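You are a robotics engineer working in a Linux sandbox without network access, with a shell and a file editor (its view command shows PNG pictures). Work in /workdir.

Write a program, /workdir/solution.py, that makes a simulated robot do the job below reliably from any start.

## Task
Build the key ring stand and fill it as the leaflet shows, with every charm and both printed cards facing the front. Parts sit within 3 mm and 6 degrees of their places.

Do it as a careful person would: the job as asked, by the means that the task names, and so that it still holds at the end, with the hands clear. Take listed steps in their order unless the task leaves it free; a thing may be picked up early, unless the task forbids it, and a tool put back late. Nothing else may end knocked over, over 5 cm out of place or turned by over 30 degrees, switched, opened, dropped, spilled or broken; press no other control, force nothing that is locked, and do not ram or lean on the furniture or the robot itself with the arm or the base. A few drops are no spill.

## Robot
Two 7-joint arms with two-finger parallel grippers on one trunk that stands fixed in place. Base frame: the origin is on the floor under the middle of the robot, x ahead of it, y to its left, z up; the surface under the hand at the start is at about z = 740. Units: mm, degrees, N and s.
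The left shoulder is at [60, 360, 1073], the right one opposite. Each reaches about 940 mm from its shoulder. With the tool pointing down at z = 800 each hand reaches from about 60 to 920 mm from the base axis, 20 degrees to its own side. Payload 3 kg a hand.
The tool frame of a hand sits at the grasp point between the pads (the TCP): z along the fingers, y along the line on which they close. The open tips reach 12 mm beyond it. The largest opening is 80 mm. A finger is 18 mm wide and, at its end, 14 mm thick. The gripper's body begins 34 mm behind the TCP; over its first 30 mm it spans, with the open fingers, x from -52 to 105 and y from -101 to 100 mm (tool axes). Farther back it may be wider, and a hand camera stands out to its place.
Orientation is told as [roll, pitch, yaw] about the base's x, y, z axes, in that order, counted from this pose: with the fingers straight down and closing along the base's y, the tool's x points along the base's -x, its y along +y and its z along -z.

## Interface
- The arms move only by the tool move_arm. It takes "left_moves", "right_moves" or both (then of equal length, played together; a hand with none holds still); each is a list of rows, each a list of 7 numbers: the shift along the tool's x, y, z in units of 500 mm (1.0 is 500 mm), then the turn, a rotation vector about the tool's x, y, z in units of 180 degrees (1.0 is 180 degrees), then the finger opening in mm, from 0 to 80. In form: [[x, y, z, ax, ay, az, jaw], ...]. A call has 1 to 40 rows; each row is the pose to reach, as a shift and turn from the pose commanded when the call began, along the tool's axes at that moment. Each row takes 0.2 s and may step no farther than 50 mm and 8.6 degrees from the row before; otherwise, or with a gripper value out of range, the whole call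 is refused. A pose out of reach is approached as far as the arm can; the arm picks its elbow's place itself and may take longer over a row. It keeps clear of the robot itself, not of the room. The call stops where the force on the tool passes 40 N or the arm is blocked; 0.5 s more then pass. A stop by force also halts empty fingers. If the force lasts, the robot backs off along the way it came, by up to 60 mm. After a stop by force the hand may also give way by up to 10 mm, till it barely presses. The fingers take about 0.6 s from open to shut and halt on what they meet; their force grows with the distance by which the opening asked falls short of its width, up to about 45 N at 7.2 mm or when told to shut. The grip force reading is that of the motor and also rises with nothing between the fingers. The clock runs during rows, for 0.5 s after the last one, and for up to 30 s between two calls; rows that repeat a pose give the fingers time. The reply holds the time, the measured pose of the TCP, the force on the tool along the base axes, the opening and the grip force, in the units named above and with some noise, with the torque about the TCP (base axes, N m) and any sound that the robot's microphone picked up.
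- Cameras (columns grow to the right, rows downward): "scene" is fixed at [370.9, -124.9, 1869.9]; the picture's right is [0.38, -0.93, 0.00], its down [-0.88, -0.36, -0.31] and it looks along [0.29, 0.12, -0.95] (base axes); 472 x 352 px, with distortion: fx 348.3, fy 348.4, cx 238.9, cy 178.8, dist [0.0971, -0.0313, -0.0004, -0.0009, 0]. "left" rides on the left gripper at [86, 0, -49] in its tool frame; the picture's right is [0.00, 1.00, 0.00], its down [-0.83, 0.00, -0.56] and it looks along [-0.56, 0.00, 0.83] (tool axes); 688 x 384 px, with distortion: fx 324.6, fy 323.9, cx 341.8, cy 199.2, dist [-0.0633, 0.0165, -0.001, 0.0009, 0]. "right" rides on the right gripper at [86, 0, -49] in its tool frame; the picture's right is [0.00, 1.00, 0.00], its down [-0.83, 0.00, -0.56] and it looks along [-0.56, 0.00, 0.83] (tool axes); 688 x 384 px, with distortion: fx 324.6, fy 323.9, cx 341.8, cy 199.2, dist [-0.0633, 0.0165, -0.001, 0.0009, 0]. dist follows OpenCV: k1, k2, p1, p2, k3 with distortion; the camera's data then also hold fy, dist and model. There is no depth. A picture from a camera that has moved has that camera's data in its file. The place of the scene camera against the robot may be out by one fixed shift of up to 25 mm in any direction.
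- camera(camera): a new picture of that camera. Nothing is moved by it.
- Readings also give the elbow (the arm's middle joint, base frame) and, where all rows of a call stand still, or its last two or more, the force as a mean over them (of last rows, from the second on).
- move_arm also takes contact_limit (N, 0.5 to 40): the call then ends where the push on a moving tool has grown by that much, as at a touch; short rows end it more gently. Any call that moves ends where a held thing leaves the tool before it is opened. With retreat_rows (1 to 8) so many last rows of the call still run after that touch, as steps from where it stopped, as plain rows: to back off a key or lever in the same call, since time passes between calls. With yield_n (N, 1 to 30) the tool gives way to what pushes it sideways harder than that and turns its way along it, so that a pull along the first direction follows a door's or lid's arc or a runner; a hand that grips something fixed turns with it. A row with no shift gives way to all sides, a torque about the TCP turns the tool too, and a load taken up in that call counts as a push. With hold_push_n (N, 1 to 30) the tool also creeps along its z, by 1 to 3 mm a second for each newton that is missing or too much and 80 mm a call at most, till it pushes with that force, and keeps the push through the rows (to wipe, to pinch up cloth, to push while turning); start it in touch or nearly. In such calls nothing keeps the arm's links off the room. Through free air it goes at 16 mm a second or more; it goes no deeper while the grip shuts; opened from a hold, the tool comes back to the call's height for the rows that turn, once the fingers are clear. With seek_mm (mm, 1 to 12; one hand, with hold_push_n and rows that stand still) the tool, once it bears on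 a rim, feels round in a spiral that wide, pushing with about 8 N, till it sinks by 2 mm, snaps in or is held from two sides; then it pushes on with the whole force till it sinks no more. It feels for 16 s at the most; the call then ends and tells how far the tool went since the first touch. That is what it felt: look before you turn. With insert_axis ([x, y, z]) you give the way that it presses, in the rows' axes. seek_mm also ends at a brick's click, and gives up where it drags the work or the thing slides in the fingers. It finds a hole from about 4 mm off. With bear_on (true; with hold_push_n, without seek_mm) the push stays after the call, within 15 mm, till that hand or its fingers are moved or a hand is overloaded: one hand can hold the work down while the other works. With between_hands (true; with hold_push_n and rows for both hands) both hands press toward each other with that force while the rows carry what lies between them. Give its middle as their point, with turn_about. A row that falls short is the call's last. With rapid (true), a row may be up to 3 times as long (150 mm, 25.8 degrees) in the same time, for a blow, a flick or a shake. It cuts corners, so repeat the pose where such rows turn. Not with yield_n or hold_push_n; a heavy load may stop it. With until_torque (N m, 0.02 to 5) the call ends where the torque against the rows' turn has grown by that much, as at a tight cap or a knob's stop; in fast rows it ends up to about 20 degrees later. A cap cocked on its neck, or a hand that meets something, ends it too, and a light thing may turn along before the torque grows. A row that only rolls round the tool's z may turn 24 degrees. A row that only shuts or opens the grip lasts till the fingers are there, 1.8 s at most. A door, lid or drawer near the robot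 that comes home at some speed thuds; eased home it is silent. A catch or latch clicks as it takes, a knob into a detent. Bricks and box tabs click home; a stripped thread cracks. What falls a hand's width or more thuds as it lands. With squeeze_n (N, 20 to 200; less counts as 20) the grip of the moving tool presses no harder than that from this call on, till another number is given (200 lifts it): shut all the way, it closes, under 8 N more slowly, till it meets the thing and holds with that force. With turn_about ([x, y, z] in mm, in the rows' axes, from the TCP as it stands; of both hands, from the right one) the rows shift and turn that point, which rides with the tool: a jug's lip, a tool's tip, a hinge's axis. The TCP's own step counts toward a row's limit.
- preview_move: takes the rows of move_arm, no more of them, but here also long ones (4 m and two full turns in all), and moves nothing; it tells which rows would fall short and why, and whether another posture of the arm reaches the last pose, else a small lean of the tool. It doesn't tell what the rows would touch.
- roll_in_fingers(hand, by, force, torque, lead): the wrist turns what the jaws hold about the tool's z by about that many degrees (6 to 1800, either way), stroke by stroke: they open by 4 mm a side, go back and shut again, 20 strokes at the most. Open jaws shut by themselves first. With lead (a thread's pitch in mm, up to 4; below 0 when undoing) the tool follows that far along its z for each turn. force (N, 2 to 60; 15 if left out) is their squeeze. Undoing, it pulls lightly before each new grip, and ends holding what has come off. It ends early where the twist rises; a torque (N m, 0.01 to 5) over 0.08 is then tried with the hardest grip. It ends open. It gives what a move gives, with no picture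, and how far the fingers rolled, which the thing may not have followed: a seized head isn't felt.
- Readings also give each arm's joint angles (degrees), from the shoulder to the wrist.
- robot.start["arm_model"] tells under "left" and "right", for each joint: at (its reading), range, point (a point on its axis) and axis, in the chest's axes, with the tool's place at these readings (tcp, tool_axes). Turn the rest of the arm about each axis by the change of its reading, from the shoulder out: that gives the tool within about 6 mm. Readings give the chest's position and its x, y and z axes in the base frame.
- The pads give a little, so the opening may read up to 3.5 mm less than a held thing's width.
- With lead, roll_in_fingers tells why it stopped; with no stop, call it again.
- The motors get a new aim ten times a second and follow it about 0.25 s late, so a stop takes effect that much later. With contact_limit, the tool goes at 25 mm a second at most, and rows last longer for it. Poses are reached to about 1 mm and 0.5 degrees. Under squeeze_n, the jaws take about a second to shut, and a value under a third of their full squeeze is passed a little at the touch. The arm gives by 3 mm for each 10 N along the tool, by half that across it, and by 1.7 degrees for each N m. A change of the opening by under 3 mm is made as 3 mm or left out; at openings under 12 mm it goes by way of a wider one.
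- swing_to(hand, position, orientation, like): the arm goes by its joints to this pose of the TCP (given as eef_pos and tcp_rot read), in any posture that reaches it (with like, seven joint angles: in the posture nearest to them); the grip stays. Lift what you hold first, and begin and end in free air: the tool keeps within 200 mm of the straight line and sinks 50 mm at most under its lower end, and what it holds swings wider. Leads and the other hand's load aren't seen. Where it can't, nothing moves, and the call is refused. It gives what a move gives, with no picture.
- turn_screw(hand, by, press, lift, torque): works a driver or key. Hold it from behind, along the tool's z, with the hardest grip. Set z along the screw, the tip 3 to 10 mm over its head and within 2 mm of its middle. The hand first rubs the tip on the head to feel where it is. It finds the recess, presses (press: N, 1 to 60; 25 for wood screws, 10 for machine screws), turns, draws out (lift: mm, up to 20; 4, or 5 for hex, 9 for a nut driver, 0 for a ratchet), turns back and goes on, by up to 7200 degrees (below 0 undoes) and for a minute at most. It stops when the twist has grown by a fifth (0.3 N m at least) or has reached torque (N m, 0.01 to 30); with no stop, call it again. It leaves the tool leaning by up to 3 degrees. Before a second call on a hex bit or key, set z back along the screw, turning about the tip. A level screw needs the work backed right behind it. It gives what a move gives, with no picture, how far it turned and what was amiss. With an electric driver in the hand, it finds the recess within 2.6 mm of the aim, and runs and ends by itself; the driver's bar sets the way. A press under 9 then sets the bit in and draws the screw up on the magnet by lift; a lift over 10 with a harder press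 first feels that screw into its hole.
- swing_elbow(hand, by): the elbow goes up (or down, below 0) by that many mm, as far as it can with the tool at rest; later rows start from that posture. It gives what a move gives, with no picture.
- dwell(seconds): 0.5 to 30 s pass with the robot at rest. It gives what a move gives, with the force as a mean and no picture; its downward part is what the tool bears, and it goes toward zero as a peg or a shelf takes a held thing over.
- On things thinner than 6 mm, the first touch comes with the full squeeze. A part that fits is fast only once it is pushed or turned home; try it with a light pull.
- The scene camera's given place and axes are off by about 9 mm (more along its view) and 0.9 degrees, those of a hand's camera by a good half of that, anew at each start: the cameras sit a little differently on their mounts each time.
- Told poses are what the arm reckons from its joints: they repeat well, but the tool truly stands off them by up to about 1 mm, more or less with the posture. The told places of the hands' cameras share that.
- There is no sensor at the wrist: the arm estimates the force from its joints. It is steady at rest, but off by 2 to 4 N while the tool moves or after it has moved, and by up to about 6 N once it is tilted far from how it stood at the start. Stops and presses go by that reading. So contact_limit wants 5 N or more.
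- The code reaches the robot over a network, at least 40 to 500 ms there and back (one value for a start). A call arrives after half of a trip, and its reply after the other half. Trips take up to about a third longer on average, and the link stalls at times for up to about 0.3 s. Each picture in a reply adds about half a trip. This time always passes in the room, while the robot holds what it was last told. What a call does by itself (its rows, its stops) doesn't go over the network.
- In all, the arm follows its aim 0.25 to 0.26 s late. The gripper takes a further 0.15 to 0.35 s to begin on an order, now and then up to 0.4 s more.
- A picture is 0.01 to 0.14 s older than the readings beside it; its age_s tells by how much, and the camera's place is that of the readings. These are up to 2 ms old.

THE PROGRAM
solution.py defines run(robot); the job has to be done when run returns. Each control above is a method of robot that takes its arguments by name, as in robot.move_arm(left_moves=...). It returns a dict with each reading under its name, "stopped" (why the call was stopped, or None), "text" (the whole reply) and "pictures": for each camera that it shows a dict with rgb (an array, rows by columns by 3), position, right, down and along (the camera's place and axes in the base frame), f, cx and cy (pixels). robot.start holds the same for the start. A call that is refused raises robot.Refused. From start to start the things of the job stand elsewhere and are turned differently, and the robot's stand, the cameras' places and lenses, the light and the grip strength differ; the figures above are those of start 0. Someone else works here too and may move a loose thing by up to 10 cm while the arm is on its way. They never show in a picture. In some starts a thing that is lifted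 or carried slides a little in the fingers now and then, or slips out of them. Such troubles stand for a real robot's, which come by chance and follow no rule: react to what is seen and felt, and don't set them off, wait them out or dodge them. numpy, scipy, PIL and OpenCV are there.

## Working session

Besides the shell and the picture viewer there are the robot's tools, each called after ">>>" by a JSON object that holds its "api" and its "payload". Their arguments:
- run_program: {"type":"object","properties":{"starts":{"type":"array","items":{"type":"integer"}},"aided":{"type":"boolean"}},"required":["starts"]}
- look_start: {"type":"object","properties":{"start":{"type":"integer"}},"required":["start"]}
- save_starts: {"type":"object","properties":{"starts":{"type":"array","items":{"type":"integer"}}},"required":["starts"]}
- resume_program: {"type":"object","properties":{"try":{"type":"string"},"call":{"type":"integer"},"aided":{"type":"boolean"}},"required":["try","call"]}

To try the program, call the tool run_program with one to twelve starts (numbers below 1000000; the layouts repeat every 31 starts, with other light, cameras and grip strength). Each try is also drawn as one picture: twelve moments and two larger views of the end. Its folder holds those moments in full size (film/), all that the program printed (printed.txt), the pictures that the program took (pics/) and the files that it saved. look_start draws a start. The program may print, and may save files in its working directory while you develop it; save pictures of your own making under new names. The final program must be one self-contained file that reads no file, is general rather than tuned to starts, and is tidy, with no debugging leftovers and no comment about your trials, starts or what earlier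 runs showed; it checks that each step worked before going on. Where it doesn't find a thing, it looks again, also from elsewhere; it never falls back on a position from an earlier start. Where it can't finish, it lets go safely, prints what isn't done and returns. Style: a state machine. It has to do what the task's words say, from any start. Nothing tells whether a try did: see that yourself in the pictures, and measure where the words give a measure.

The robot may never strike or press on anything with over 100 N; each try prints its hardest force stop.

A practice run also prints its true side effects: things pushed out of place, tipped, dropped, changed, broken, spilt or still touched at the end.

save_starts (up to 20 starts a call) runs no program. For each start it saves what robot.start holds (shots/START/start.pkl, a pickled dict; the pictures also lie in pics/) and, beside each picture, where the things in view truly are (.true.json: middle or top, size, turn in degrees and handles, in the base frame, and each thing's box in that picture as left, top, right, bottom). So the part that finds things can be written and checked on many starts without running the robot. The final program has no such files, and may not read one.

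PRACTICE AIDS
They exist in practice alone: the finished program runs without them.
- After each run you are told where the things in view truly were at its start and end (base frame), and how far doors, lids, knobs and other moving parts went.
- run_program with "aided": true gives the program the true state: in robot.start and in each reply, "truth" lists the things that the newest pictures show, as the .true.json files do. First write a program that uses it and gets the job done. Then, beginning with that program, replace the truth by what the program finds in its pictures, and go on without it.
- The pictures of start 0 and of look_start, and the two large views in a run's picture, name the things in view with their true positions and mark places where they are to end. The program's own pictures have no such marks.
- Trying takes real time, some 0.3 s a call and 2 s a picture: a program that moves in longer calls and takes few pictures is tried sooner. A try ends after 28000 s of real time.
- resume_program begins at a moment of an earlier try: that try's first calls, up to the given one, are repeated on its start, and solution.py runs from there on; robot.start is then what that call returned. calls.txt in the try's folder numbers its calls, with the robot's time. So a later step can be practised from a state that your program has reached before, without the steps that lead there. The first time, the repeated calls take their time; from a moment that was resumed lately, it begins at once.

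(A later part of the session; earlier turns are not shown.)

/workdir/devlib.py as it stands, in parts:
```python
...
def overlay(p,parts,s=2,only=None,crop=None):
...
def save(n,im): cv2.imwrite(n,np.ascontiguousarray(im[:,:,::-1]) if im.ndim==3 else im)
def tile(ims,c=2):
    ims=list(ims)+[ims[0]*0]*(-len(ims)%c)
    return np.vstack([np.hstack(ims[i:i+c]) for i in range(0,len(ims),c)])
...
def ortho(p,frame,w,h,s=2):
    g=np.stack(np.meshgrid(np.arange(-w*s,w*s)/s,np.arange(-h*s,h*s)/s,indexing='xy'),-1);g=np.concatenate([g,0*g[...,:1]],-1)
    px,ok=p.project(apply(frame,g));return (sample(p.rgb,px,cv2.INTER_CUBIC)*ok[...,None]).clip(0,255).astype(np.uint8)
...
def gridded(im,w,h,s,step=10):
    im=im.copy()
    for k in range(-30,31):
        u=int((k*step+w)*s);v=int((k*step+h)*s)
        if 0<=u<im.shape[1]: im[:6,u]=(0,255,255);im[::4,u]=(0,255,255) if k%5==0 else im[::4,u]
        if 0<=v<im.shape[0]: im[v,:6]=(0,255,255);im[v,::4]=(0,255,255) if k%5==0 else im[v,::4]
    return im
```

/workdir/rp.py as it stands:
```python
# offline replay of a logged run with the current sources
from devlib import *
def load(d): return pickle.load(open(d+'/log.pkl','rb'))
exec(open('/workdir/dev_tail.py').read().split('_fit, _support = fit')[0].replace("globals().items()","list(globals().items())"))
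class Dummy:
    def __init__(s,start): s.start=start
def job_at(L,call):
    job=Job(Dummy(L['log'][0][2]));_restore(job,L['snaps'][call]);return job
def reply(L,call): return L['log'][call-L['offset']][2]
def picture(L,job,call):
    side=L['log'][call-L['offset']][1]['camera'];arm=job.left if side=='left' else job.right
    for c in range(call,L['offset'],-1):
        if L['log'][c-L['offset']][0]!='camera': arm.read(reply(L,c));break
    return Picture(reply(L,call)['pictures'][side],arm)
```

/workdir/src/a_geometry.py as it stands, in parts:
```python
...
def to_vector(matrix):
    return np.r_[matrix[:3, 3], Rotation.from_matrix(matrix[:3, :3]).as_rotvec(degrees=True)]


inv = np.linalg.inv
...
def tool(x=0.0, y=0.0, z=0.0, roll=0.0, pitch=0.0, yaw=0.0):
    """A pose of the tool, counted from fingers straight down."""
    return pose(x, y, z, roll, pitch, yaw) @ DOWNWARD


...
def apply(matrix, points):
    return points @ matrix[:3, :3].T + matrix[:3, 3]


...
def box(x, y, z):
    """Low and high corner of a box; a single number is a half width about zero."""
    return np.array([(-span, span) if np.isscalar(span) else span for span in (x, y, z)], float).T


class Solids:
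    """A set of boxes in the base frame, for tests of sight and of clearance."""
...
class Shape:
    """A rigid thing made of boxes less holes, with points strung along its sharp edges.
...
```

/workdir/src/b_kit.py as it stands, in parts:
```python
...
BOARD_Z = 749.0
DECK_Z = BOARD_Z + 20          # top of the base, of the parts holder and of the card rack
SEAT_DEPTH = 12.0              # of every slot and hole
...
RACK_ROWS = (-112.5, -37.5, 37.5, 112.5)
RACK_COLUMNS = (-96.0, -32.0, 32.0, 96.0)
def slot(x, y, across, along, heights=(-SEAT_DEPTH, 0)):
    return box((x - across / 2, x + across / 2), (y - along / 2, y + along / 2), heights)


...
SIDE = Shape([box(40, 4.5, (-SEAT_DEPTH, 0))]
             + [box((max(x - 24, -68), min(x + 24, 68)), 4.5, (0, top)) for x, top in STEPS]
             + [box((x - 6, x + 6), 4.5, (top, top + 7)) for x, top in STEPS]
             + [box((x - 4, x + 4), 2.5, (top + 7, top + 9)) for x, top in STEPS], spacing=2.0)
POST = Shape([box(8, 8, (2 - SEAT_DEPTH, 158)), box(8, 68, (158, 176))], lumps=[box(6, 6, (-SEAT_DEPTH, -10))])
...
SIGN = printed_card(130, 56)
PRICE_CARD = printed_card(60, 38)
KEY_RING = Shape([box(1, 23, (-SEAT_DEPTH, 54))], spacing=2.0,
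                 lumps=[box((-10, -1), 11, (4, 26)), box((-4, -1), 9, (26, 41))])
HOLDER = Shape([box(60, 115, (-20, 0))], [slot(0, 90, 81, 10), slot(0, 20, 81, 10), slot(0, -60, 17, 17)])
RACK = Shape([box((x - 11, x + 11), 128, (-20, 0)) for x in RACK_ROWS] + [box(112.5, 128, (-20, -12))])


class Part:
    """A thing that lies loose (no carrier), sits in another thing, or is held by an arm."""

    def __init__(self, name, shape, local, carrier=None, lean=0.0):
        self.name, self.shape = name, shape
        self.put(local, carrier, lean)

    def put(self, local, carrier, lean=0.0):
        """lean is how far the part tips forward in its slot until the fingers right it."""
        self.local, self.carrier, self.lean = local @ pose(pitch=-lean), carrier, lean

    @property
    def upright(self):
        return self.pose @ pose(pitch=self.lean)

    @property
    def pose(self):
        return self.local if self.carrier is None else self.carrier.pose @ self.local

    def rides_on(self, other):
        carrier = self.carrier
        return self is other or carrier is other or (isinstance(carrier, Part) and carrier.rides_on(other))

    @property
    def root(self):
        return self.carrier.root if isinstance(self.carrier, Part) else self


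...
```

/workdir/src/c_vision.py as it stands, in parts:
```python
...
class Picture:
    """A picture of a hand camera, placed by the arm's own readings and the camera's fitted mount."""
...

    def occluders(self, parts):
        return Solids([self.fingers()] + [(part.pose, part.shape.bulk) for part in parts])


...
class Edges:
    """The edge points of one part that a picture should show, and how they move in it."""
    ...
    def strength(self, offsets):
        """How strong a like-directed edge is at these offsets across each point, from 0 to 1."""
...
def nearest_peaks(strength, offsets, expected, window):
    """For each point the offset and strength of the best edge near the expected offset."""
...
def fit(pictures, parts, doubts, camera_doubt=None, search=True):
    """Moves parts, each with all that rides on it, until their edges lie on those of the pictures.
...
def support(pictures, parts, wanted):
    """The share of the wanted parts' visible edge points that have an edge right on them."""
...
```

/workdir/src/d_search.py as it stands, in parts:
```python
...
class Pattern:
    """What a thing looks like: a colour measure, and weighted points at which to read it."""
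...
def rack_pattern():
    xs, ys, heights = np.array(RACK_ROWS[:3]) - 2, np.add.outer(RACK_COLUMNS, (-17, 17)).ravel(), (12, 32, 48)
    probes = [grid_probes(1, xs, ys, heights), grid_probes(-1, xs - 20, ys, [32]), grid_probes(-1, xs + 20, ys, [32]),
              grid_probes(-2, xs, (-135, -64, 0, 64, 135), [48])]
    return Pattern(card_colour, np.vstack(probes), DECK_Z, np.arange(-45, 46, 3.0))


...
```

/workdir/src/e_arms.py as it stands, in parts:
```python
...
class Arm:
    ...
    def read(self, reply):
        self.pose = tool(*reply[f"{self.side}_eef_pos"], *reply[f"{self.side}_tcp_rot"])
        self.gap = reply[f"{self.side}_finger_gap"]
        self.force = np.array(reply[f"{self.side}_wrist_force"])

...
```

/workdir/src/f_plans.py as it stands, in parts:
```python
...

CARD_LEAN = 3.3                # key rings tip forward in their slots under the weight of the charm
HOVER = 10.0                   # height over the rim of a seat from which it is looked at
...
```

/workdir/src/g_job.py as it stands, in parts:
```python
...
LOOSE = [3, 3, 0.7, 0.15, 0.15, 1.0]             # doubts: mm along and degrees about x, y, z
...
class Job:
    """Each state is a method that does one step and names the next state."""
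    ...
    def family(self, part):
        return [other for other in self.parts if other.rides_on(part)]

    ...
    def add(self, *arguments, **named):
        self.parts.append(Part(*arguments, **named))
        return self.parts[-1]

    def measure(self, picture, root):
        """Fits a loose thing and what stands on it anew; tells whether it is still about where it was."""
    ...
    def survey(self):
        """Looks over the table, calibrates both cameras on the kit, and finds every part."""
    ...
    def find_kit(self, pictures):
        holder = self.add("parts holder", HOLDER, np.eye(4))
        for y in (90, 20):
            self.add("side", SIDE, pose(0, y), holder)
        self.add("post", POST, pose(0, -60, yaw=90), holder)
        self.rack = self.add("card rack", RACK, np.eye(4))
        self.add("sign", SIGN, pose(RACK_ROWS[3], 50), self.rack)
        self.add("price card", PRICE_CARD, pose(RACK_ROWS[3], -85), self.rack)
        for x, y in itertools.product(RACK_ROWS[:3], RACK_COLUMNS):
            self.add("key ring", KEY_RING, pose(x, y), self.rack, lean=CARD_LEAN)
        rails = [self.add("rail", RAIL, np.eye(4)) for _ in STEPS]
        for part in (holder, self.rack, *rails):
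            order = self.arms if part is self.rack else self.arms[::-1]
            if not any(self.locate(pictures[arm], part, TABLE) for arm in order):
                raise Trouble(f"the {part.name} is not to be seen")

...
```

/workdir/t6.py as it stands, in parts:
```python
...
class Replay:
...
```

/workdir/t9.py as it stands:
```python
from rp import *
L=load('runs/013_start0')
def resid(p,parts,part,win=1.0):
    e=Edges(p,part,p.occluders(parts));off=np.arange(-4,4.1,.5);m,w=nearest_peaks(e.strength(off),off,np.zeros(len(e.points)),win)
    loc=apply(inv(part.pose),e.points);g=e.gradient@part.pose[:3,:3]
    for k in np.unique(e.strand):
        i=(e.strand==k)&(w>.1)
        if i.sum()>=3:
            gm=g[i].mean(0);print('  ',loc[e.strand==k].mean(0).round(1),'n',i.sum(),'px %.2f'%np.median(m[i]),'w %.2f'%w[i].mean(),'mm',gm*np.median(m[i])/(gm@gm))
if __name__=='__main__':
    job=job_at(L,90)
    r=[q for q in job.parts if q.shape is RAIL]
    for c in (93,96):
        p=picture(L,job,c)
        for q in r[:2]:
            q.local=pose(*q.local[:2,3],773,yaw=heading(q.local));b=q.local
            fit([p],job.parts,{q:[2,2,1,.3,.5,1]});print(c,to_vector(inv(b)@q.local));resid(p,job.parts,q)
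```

View /workdir/v/a.png

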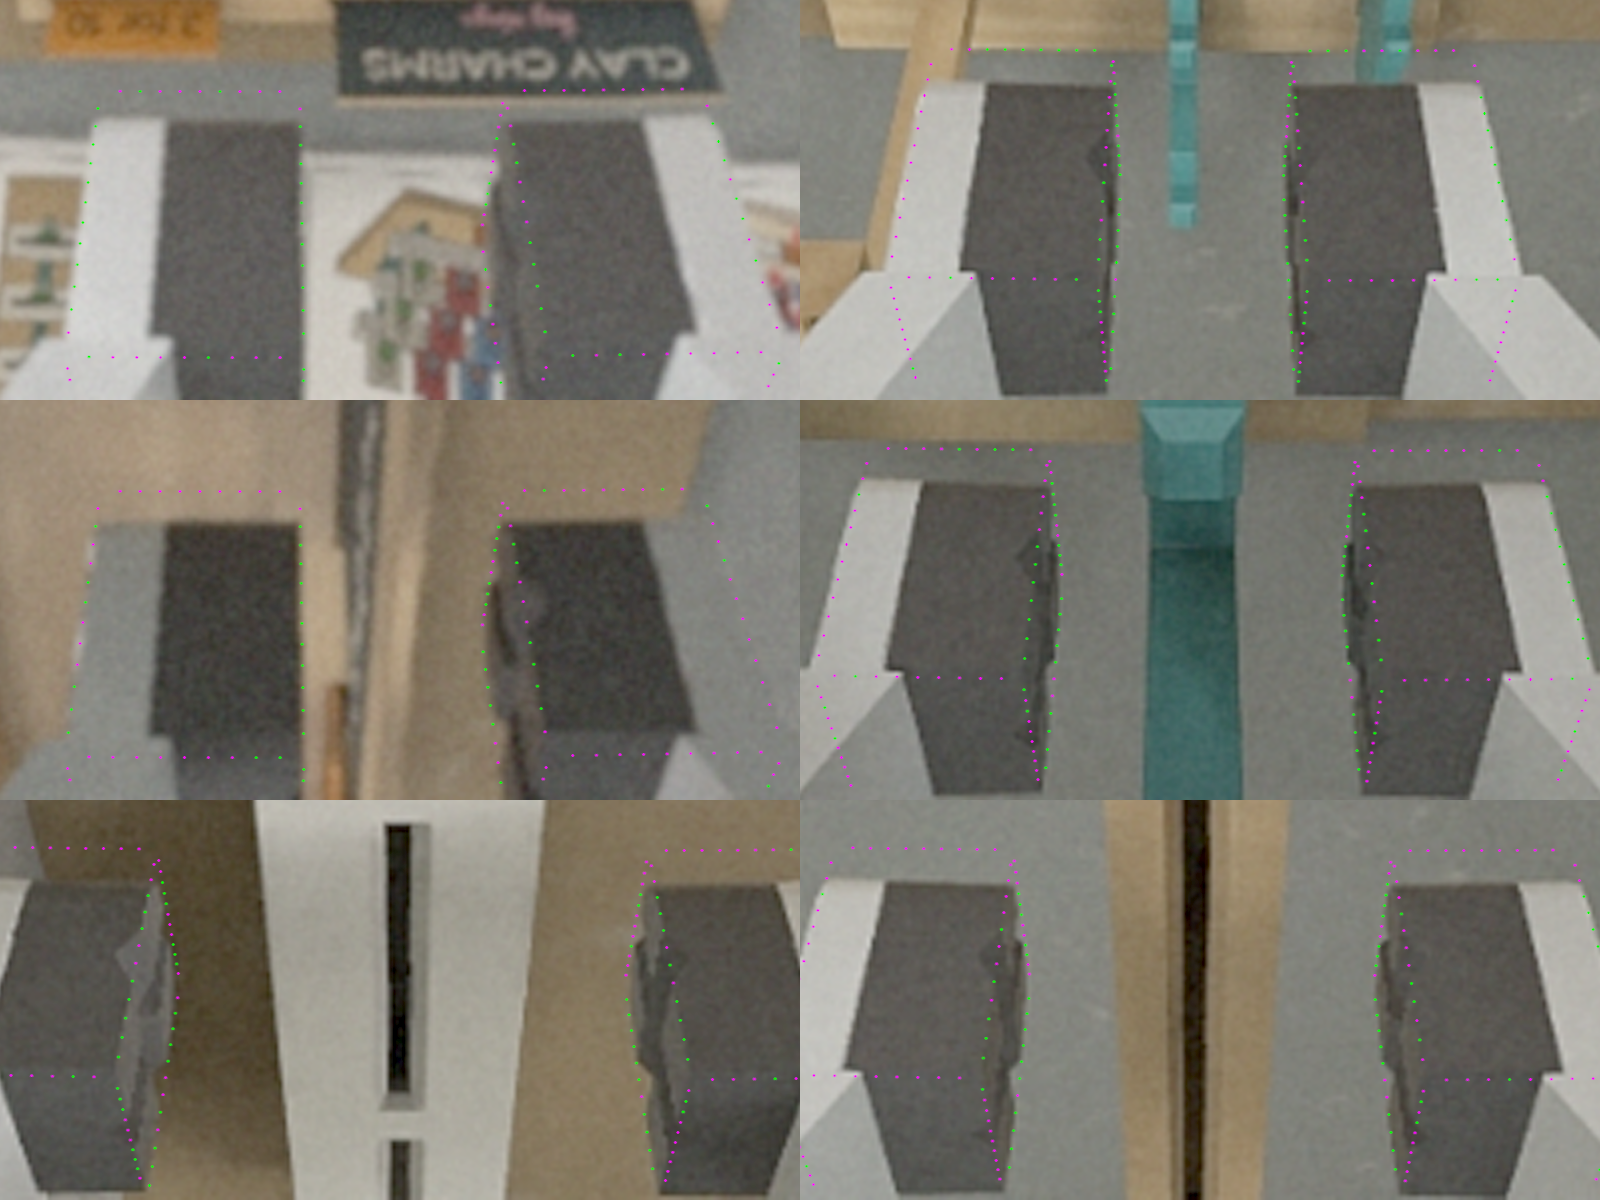

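```bash
cd /workdir && cat > t12.py <<'EOF'
from t9 import *
def triangulate(P,parts,group,win=1.5,minn=6):
    """offset of each strand of the shape, pooled over the parts of the group"""
    acc={}
    for p in P:
        occ=p.occluders(parts)
        for part in group:
            e=Edges(p,part,occ);off=np.arange(-7,7.1,.5);m,w=nearest_peaks(e.strength(off),off,np.zeros(len(e.points)),win)
            g=e.gradient@part.pose[:3,:3]
            for k in np.unique(e.strand):
                i=(e.strand==k)&(w>.1)
                if i.sum()>=3: acc.setdefault(k,[]).append((g[i],m[i],w[i]*e.trust[i]))
    sh=group[0].shape
    for k in sorted(acc):
        G,M,W=(np.concatenate(x) for x in zip(*acc[k]));d=np.zeros(3)
        for it in range(8):
            w=W/(1+((M-G@d)/1.0)**2);N=G.T@(G*w[:,None])+np.eye(3)*.3;d=np.linalg.solve(N,G.T@(w*M))
        if len(M)>=minn:
            pts=sh.points[sh.strand==k];print('  ',pts.min(0).round(1),pts.max(0).round(1),'n',len(M),'off',d.round(1),'sd',np.sqrt(np.diag(np.linalg.inv(N))).round(1))
if __name__=='__main__':
    L=load('runs/016_start0')
    job=job_at(L,143)
    calls=[c for c,(n,k,r) in enumerate(L['log']) if n=='camera' and k['camera']=='left' and c<175]
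    P=[picture(L,job,c) for c in calls[:9]]
    parts=job.family(job.rack)
    cards=parts[1:]
    for it in range(2):
        fit(P,parts,{job.rack:[2,2,.01,.01,.01,1],**{c:[.7,.7,1,.1,1.5,.3] for c in cards}},search=False)
        fit(P,parts,{job.rack:[2,2,1,.05,.05,1]},[.3,.3,.5,.1,.1,.1],search=False)
    print(to_vector(job.rack.pose),to_vector(job.left.mount))
    for c in cards: print(c.name,to_vector(c.local),to_vector(c.pose)[:3])
    triangulate(P,parts,[job.rack]);print()
    triangulate(P,parts,cards[2:]);print()
    triangulate(P,parts,cards[:1]);print()
    triangulate(P,parts,cards[1:2]);print()
    ims=[ortho(p,job.rack.pose,135,145,3) for p in (P[5],P[6],P[2],P[4])]
    save('v/a.png',tile([gridded((255*(i/255.)**.7).astype(np.uint8),135,145,3) for i in ims]))
EOF
python t12.py
```

```text
[702.61 271.15 770.91   0.14  -0.02   0.24] [ 84.96  -8.91 -46.   -27.07 -26.57  86.86]
sign [113.25  50.19  -1.33  -0.02  -1.78  -0.02] [815.65 321.81 769.75]
price card [112.98 -85.02  -0.15   0.     1.12  -0.1 ] [815.93 186.6  770.61]
blue [-113.18  -95.95    0.35   -0.03   -3.84   -0.24] [589.82 174.74 770.98]
white [-113.13  -32.1     0.51    0.01   -3.83    0.03] [589.61 238.58 771.3 ]
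yellow [-113.14   31.6     0.86    0.     -3.89   -0.05] [589.33 302.29 771.81]
red [-113.25   95.83    0.     -0.02   -3.9     0.21] [588.96 366.51 771.1 ]
red [-37.58 -96.02   0.44  -0.    -4.44  -0.18] [665.43 174.98 771.11]
yellow [-37.73 -32.1    1.06   0.    -4.09  -0.03] [665.01 238.89 771.88]
white [-38.17  31.69   0.9   -0.04  -3.7    0.07] [664.31 302.68 771.87]
blue [-38.31  95.66   0.65  -0.02  -3.72   0.27] [663.9  366.65 771.78]
white [ 36.86 -96.05   0.94  -0.02  -3.55  -0.02] [739.86 175.26 771.64]
blue [ 37.29 -32.01   1.13   0.01  -4.02  -0.04] [740.02 239.3  771.98]
red [37.66 32.26  0.36  0.01 -4.54 -0.6 ] [740.13 303.57 771.37]
yellow [37.03 95.84  0.23 -0.03 -3.88 -0.07] [739.24 367.15 771.39]
   [-120.8 -128.     0. ] [-104.2 -128.     0. ] n 38 off [-0.  -0.2 -0.6] sd [1.8 0.2 0.7]
   [-120.8  128.     0. ] [-104.2  128.     0. ] n 26 off [-0.   0.  -0.3] sd [1.8 0.6 1. ]
   [-123.5 -125.   -20. ] [-123.5  125.   -20. ] n 88 off [ 0.4  0.  -1. ] sd [0.5 1.8 1.5]
   [-123.5 -125.     0. ] [-123.5  125.     0. ] n 111 off [-0.1 -0.   0. ] sd [0.3 1.8 0.6]
   [-101.5 -125.     0. ] [-101.5  125.     0. ] n 337 off [ 0.3 -0.  -0.8] sd [0.1 1.8 0.2]
   [-123.5 -128.   -17.1] [-123.5 -128.    -2.9] n 6 off [ 0.1  0.1 -0. ] sd [1.5 1.2 1.8]
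   [-123.5  128.   -17.1] [-123.5  128.    -2.9] n 12 off [ 0.1 -0.4 -0. ] sd [0.4 0.9 1.8]
   [ -45.8 -128.   -20. ] [ -29.2 -128.   -20. ] n 7 off [ 0.  -0.2 -0. ] sd [1.8 0.9 1.8]
   [ -45.8 -128.     0. ] [ -29.2 -128.     0. ] n 42 off [-0.  -0.2 -0.3] sd [1.8 0.2 0.7]
   [-45.8 128.  -20. ] [-29.2 128.  -20. ] n 8 off [ 0.  -0.5  0.2] sd [1.8 0.4 1.8]
   [-45.8 128.    0. ] [-29.2 128.    0. ] n 20 off [ 0.   0.1 -0.6] sd [1.8 0.7 1.2]
   [ -48.5 -125.     0. ] [-48.5 125.    0. ] n 326 off [ 0.1 -0.  -0.9] sd [0.2 1.8 0.3]
   [ -26.5 -125.     0. ] [-26.5 125.    0. ] n 325 off [-0.2  0.  -1.4] sd [0.2 1.8 0.2]
   [ -48.5 -128.   -11.4] [ -48.5 -128.    -2.9] n 12 off [ 0.9 -0.3  0. ] sd [1.1 1.4 1.8]
   [-48.5 128.  -11.4] [-48.5 128.   -2.9] n 15 off [-0.4 -0.8  0. ] sd [0.6 0.8 1.8]
   [-26.5 128.  -11.4] [-26.5 128.   -2.9] n 7 off [-1.5 -0.8  0. ] sd [0.5 0.3 1.8]
   [  29.2 -128.   -20. ] [  45.8 -128.   -20. ] n 6 off [ 0. -0. -0.] sd [1.8 0.9 1.8]
   [  29.2 -128.     0. ] [  45.8 -128.     0. ] n 46 off [ 0.  -0.1 -0.3] sd [1.8 0.2 0.7]
   [ 29.2 128.  -20. ] [ 45.8 128.  -20. ] n 11 off [-0.  -0.4  0.1] sd [1.8 0.4 1.8]
   [ 29.2 128.    0. ] [ 45.8 128.    0. ] n 38 off [ 0.  -0.  -0.2] sd [1.8 0.1 0.3]
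   [  26.5 -125.     0. ] [ 26.5 125.    0. ] n 448 off [-0.   0.  -1.2] sd [0.1 1.8 0.3]
   [  48.5 -125.     0. ] [ 48.5 125.    0. ] n 221 off [ 0.4 -0.  -1.3] sd [0.1 1.8 0.3]
   [  26.5 -128.   -11.4] [  26.5 -128.    -2.9] n 11 off [ 0.5 -0.3  0. ] sd [0.8 1.  1.8]
   [ 26.5 128.  -11.4] [ 26.5 128.   -2.9] n 28 off [-0.6 -0.6  0. ] sd [0.4 0.3 1.8]
   [ 104.2 -128.   -20. ] [ 120.8 -128.   -20. ] n 7 off [0.  0.1 0. ] sd [1.8 0.8 1.8]
   [ 104.2 -128.     0. ] [ 120.8 -128.     0. ] n 42 off [-0.  -0.2 -0.1] sd [1.8 0.2 0.8]
   [104.2 128.  -20. ] [120.8 128.  -20. ] n 14 off [-0.  -0.2  0. ] sd [1.8 0.4 1.8]
   [104.2 128.    0. ] [120.8 128.    0. ] n 46 off [-0.   0.1 -0.2] sd [1.8 0.1 0.3]
   [ 101.5 -125.     0. ] [101.5 125.    0. ] n 504 off [ 0.1 -0.  -1.2] sd [0.2 1.8 0.4]
   [ 123.5 -125.     0. ] [123.5 125.    0. ] n 228 off [ 0.8 -0.  -1. ] sd [0.2 1.8 0.5]
   [ 101.5 -128.   -11.4] [ 101.5 -128.    -2.9] n 14 off [ 1.  -1.4  0. ] sd [0.9 0.6 1.8]
   [101.5 128.  -11.4] [101.5 128.   -2.9] n 16 off [-0.4 -0.2 -0. ] sd [0.9 0.8 1.8]
   [ 123.5 -128.   -17.1] [ 123.5 -128.    -2.9] n 6 off [-0.1  0.3  0. ] sd [1.7 0.8 1.8]
   [-109.5 -128.   -20. ] [ 109.5 -128.   -20. ] n 73 off [-0.   0.7  0.1] sd [1.8 0.5 1.8]
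   [-100.7 -128.   -12. ] [ 100.7 -128.   -12. ] n 215 off [ 0.   0.2 -2.1] sd [1.8 0.3 1.1]
   [-109.5  128.   -20. ] [109.5 128.  -20. ] n 93 off [ 0.  -0.6  0.1] sd [1.8 0.4 1.8]
   [-100.7  128.   -12. ] [100.7 128.  -12. ] n 215 off [-0.  -0.4 -2.5] sd [1.8 0.1 0.2]

   [ -0.5 -23.   54. ] [  0.5 -23.   54. ] n 117 off [-0.  -0.3 -0.5] sd [1.8 0.1 0.4]
   [-0.5 23.  54. ] [ 0.5 23.  54. ] n 165 off [0.  0.3 0.1] sd [1.8 0.1 0.1]
   [ -1.  -21.1  54. ] [-1.  21.1 54. ] n 501 off [-0.1  0.  -0.1] sd [0.1 1.8 0.1]
   [  1.  -21.1  54. ] [ 1.  21.1 54. ] n 1283 off [0.1 0.  0.2] sd [0.  1.8 0.1]
   [ -1.  -23.  -10.1] [ -1.  -23.   52.1] n 762 off [-0.1  0.1 -0. ] sd [0.1 0.1 1.8]
   [ -1.   23.  -10.1] [-1.  23.  52.1] n 1082 off [-0.1 -0.2 -0. ] sd [0.1 0.1 1.8]
   [  1.  -23.  -10.1] [  1.  -23.   52.1] n 981 off [-0.   0.1 -0. ] sd [0.1 0.1 1.8]
   [  1.   23.  -10.1] [ 1.  23.  52.1] n 622 off [-0.1 -0.  -0. ] sd [0.1 0.1 1.8]

   [-1. 65. 44.] [-0.8 65.  44. ] n 9 off [ 0.  -1.4 -0.4] sd [1.8 0.9 1.2]
   [ -0.8 -62.   44. ] [-0.8 62.  44. ] n 260 off [-0.   0.   0.2] sd [0.1 1.8 0.3]
   [ -1.  -65.   -9.1] [ -1.  -65.   41.1] n 50 off [0.1 0.1 0. ] sd [0.2 0.3 1.8]
   [-1.  65.  -9.1] [-1.  65.  41.1] n 56 off [-0.7 -0.9 -0. ] sd [0.6 0.5 1.8]
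   [ -0.8 -65.   -9.1] [ -0.8 -65.   41.1] n 42 off [-0.3  0.3 -0. ] sd [0.7 0.4 1.8]
   [-0.8 65.  -9.1] [-0.8 65.  41.1] n 28 off [-0.  0.  0.] sd [0.3 1.8 1.8]

   [ -1. -30.  26.] [ -0.8 -30.   26. ] n 12 off [-0.  -0.5 -0.9] sd [1.8 0.4 1.4]
   [-1. 30. 26.] [-0.8 30.  26. ] n 12 off [ 0.   0.7 -0.8] sd [1.8 0.3 1.1]
   [ -0.8 -27.1  26. ] [-0.8 27.1 26. ] n 104 off [ 0.2 -0.  -0.1] sd [0.6 1.8 0.9]
   [ -1.  -30.   -9.1] [ -1.  -30.   23.1] n 36 off [-0.3 -0.1 -0. ] sd [1.1 0.5 1.8]
   [-1.  30.  -9.1] [-1.  30.  23.1] n 16 off [-0.2  0.4 -0. ] sd [1.2 0.6 1.8]
   [ -0.8 -30.   -9.1] [ -0.8 -30.   23.1] n 8 off [-0.1  0.1  0. ] sd [1.7 0.8 1.8]
   [-0.8 30.  -9.1] [-0.8 30.  23.1] n 41 off [-0.  -0.1 -0. ] sd [0.3 0.3 1.8]
```

View /workdir/v/a.png

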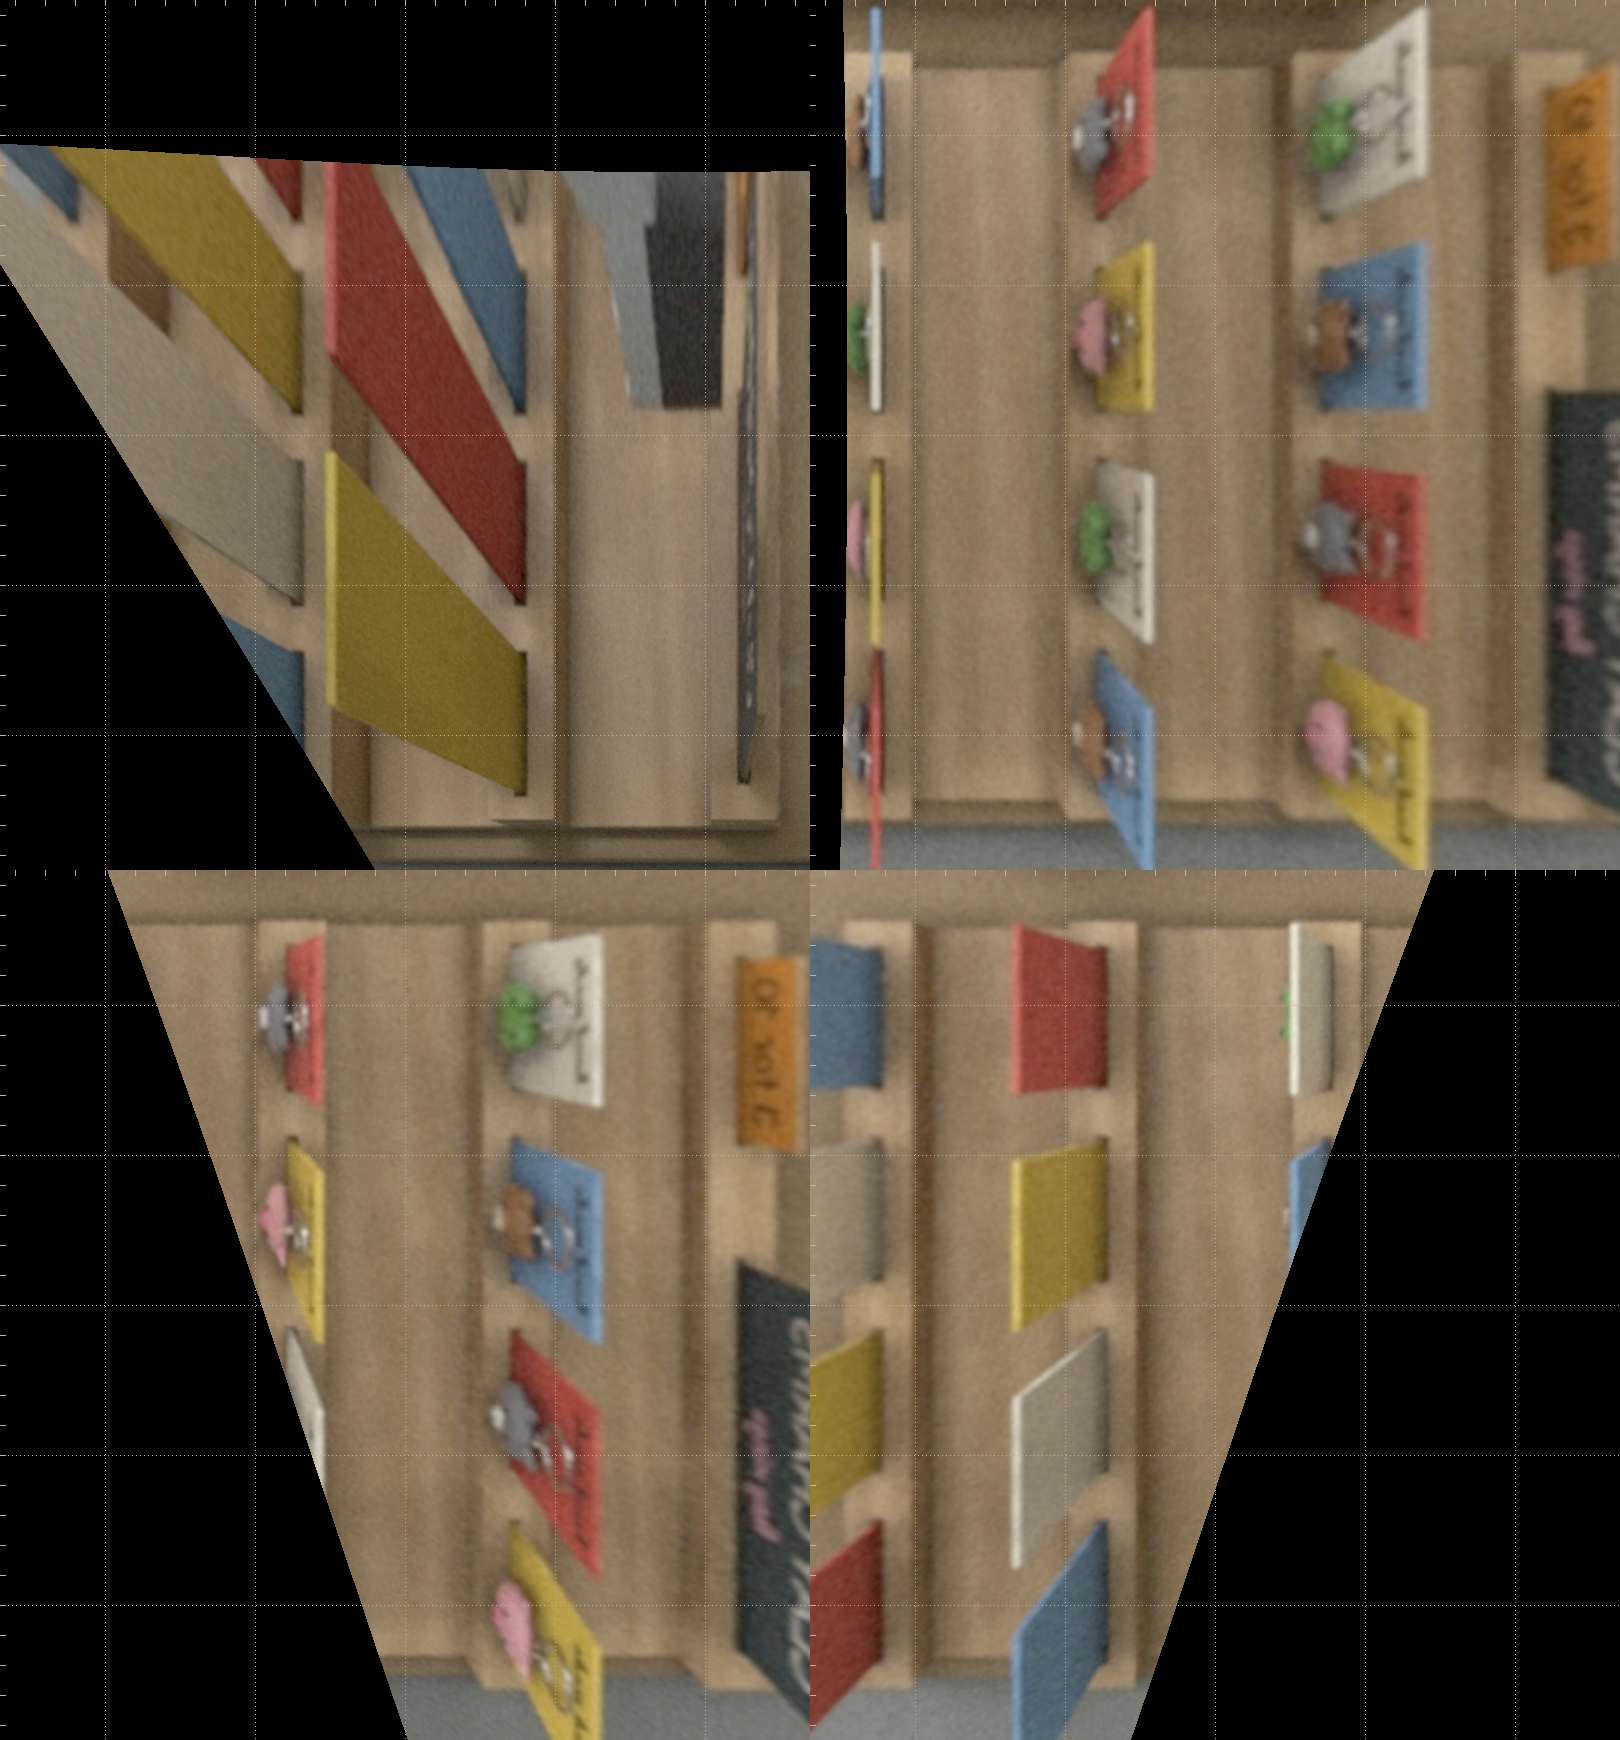

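```bash
cd /workdir && cat > ed.py <<'EOF'
def sub(f,a,b,n=1):
    f='/workdir/src/'+f if not f.startswith('/') else f
    s=open(f).read();assert s.count(a)>=1,(f,a);open(f,'w').write(s.replace(a,b) if n==0 else s.replace(a,b,n))
def between(f,a,b,new):
    f='/workdir/src/'+f;s=open(f).read();i=s.index(a);j=s.index(b,i);open(f,'w').write(s[:i]+new+s[j:])
EOF
python - <<'EOF'
from ed import *
between('b_kit.py',"RACK = Shape(","\n\nclass Part",'''RACK_SLOTS = [(RACK_ROWS[3], 50, 131.5), (RACK_ROWS[3], -85, 61.5),
              *((x, y, 47.5) for x in RACK_ROWS[:3] for y in RACK_COLUMNS)]
RACK = Shape([box((x - 11, x + 11), 128, (-19, 0)) for x in RACK_ROWS] + [box(112.5, 128, (-19, -13))],
             [slot(x, y, 3.2, length, (-10, 0)) for x, y, length in RACK_SLOTS])
FINGER_PAD = Shape([box((8.7, 8.8), 5, (-9, 8.8))], spacing=1.0)     # the side that the camera sees
''')
sub('b_kit.py','''        self.local, self.carrier, self.lean = local @ pose(pitch=-lean), carrier, lean
''','''        self.local, self.carrier, self.lean = local @ tipped(lean), carrier, lean
''')
sub('b_kit.py',"self.pose @ pose(pitch=self.lean)","self.pose @ tipped(-self.lean)")
sub('b_kit.py',"class Part:",'''def tipped(lean):
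    """Tips a part forward about its foot."""
    return pose(z=-SEAT_DEPTH, pitch=-lean) @ pose(z=SEAT_DEPTH)


class Part:''')
sub('b_kit.py',"# top of the base, of the parts holder and of the card rack","# top of the base and of the parts holder")
sub('f_plans.py',"CARD_LEAN = 3.3 ","CARD_LEAN = 3.5 ")
between('g_job.py','''        self.add("sign", SIGN''',"        rails = [self.add",'''        cards = [("sign", SIGN, 0), ("price card", PRICE_CARD, 0)] + 12 * [("key ring", KEY_RING, CARD_LEAN)]
        for (name, shape, lean), (x, y, _) in zip(cards, RACK_SLOTS):
            self.add(name, shape, pose(x, y, 2), self.rack, lean)
''')
sub('d_search.py',"return Pattern(card_colour, np.vstack(probes), DECK_Z,","return Pattern(card_colour, np.vstack(probes), BOARD_Z + 19,")
sub('c_vision.py','''    def occluders(self, parts):''','''    def pads(self):
        return [Part("pad", FINGER_PAD, self.hand @ pose(y=side * (self.gap / 2 + 5))) for side in (-1, 1)]

    def occluders(self, parts):''')
EOF
cat > t13.py <<'EOF'
from t6 import *
from t12 import triangulate
import t12
res=[]
for st in (0,1,5,13,16,19,21,28):
    log=pickle.load(open(f'runs/011_start{st}/log.pkl','rb'))
    job=Job(Replay(log));keep={}
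    fk=job.find_kit
    def f(p): keep.update(p);fk(p)
    job.find_kit=f
    job.survey()
    for arm in job.arms:
        out=[]
        p0=Picture(log[0]['pictures'][arm.side],arm);p0.gap=80
        for P in (keep[arm],[p0]):
            rows={}
            for p in P:
                for s,pad in zip((-1,1),p.pads()):
                    e=Edges(p,pad,Solids([]));off=np.arange(-7,7.1,.5);m,w=nearest_peaks(e.strength(off),off,np.zeros(len(e.points)),3)
                    loc=apply(inv(pad.pose),e.points);g=e.gradient@pad.pose[:3,:3]
                    for k in np.unique(e.strand):
                        i=(e.strand==k)&(w>.2)
                        if i.sum()>=4:
                            l=loc[i].mean(0)
                            if abs(l[1])>4.9: key=('out' if l[1]*s>0 else 'in',s);v=np.median(m[i]/g[i,1])
                            else: key=('tip' if l[2]>0 else 'low',s);v=np.median(m[i]/g[i,2])
                            rows.setdefault(key,[]).append(v)
            out+=[np.median(rows.get((k,s),[np.nan])) for k in('out','in','tip','low') for s in(-1,1)]
        print(st,arm.side[0],np.round(out,1),to_vector(arm.mount)[:3],to_vector(job.rack.pose)[2].round(1));res.append(out)
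print(np.nanmedian(res,0));print(np.nanstd(res,0))
EOF
python t13.py 2>&1 | grep -v Warn
```

```text
  print(np.nanmedian(res,0));print(np.nanstd(res,0))
  var = nanvar(a, axis=axis, dtype=dtype, out=out, ddof=ddof,
0 l [ 1.  -0.4  0.3 -0.6  1.1  1.   nan  nan  0.9 -0.3 -0.1  nan  1.1  1.   nan  nan] [ 84.89  -8.11 -45.62] 768.8
0 r [ 1.  -0.3  0.7 -0.2 -0.3 -0.2  nan  0.9  1.1 -0.3  0.4  0.2 -0.4 -0.1  nan  nan] [ 90.64   0.18 -53.74] 768.8
1 l [ 0.8 -0.7  0.4 -0.3 -0.2 -0.1 -0.1  nan  0.8 -0.7  0.3  0.2 -0.1 -0.2  nan  nan] [ 82.89  -0.24 -52.76] 769.1
1 r [ 0.7 -0.4  0.4 -0.5 -0.  -0.   nan  nan  0.9 -0.6  0.2  0.1 -0.  -0.   nan  nan] [ 81.52  -3.51 -51.56] 769.1
5 l [ 0.8 -0.6  0.5 -0.5  0.5  0.5  0.3  nan  0.8 -0.6  0.2  0.1  0.5  0.6  nan  nan] [ 90.43   0.73 -55.42] 769.0
5 r [ 1.  -0.6  0.7 -0.4  0.3  0.3  0.2 -0.1  0.9 -0.4  0.3  0.4  0.3  0.3  0.5  nan] [ 83.59   2.81 -45.58] 769.0
13 l [ 0.9 -0.2  0.3 -0.4  0.5  0.3  nan  nan  0.7 -0.1  nan  0.6  0.4  0.3  nan  nan] [ 79.91  -8.18 -42.64] 768.6
13 r [ 0.5 -0.7  0.4 -0.5  0.2  0.3  nan -0.7  0.4 -0.5 -0.2  0.   0.2  0.4  nan  nan] [ 83.78  -0.47 -51.71] 768.6
16 l [ 0.8 -0.5  0.5 -0.1  0.2  0.1  0.   nan  0.7 -0.3 -0.  -0.   0.1  0.1  nan  nan] [ 88.71   3.71 -51.65] 768.8
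16 r [ 0.9 -0.4  0.7 -0.4  0.2  0.3  nan  nan  0.8 -0.2  0.2  0.3  0.1  0.4  nan  nan] [ 91.81   1.73 -47.97] 768.8
19 l [ 0.7 -0.5  0.5 -0.2 -0.4 -0.6  nan  nan  0.7 -0.6 -0.1  0.4 -0.4 -0.5  nan  nan] [ 84.85  -2.06 -43.5 ] 769.8
19 r [ 0.8 -0.7  0.4 -0.2 -1.2 -1.2  1.4  1.4  0.9 -0.7  0.2 -0.1 -1.2 -0.1  nan  nan] [ 80.08  -2.57 -44.57] 769.8
21 l [ 0.6 -0.9  0.4 -0.5 -0.1 -0.2 -0.4  nan  0.6 -0.9 -0.   nan  0.  -0.1  nan  nan] [ 88.48   2.6  -55.27] 769.1
21 r [ 0.9 -0.4  0.6 -0.3  0.   0.   nan  nan  0.9 -0.3  0.3  0.2  0.   0.1  nan  nan] [ 92.15   2.29 -49.17] 769.1
28 l [ 1.  -0.5  0.5 -0.4  0.2  0.2  nan  nan  1.  -0.4 -0.   nan  0.3  0.2  nan  nan] [ 77.62   1.26 -33.95] 768.8
28 r [ 0.7 -0.3  0.7 -0.2  0.1  0.2  nan -0.8  0.9 -0.2  0.3  0.3  0.   0.4  nan  nan] [ 86.1   -1.53 -52.96] 768.8
[ 0.81 -0.47  0.47 -0.39  0.13  0.12  0.09 -0.08  0.86 -0.41  0.19  0.23  0.08  0.16  0.45   nan]
[0.15 0.18 0.12 0.14 0.47 0.47 0.58 0.88 0.16 0.21 0.17 0.19 0.48 0.35 0.    nan]
```

```bash
cd /workdir && python - <<'EOF'
from ed import *
sub('b_kit.py',"FINGER_PAD = Shape([box((8.7, 8.8), 5, (-9, 8.8))], spacing=1.0)     # the side that the camera sees\n","")
between('c_vision.py',"    def pads(self):","    def occluders","")
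EOF
cat >> rp.py <<'EOF'
def resurvey(L):
    """survey with the current sources from the logged pictures"""
    class Rep:
        def __init__(s): s.start=L['log'][0][2];s.i=0
        def __getattr__(s,name):
            def f(**k):
                while True:
                    s.i+=1;n,a,r=L['log'][s.i]
                    if n==name: return r
            return f
    job=Job(Rep());job.survey();return job
def gam(im,g=.7): return (255*(im/255.)**g).astype(np.uint8)
def both(p,parts,s,crop=None,only=None):
    a=overlay(p,parts,s=s,crop=crop,only=only);r=overlay(p,parts,s=s,crop=crop,only=[Part('',SIDE,pose(z=1e5))])
    return gam(np.hstack([r,a]) if a.shape[1]<=900 else np.vstack([r,a]))
EOF
cat > t11.py <<'EOF'
from t9 import *
L=load('runs/016_start0')
j0=resurvey(L)
job=job_at(L,168)
job.left.mount=j0.left.mount;print(to_vector(job.left.mount))
for a,b in zip(job.parts,j0.parts):
    if a.rides_on(job.rack): a.local,a.lean=b.local,b.lean
for c in (147,153,171):
    p=picture(L,job,c);fit([p],job.parts,{job.rack:LOOSE});print(to_vector(job.rack.pose),support([p],job.parts,job.family(job.rack)),support([p],job.parts,[job.rack]))
sign=[q for q in job.parts if q.shape is SIGN][0];post=[q for q in job.parts if q.shape is POST][0]
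sign.put(inv(tool(0,20,42,yaw=-90)),job.left.grasp)
p=picture(L,job,177);job.measure(p,job.base)
save('v/a.png',both(p,job.parts,4,(240,0,440,384)))
EOF
python t11.py
```

```text
[ 84.44  -8.67 -45.96 -26.96 -26.49  86.94]
[702.88 270.58 769.09   0.01  -0.12   0.25] 0.7539432176656151 0.6785714285714286
[703.03 270.59 769.39  -0.02  -0.07   0.32] 0.7802786709539121 0.7175141242937854
[702.89 270.56 769.    -0.05  -0.11   0.32] 0.7845828933474129 0.725925925925926
```

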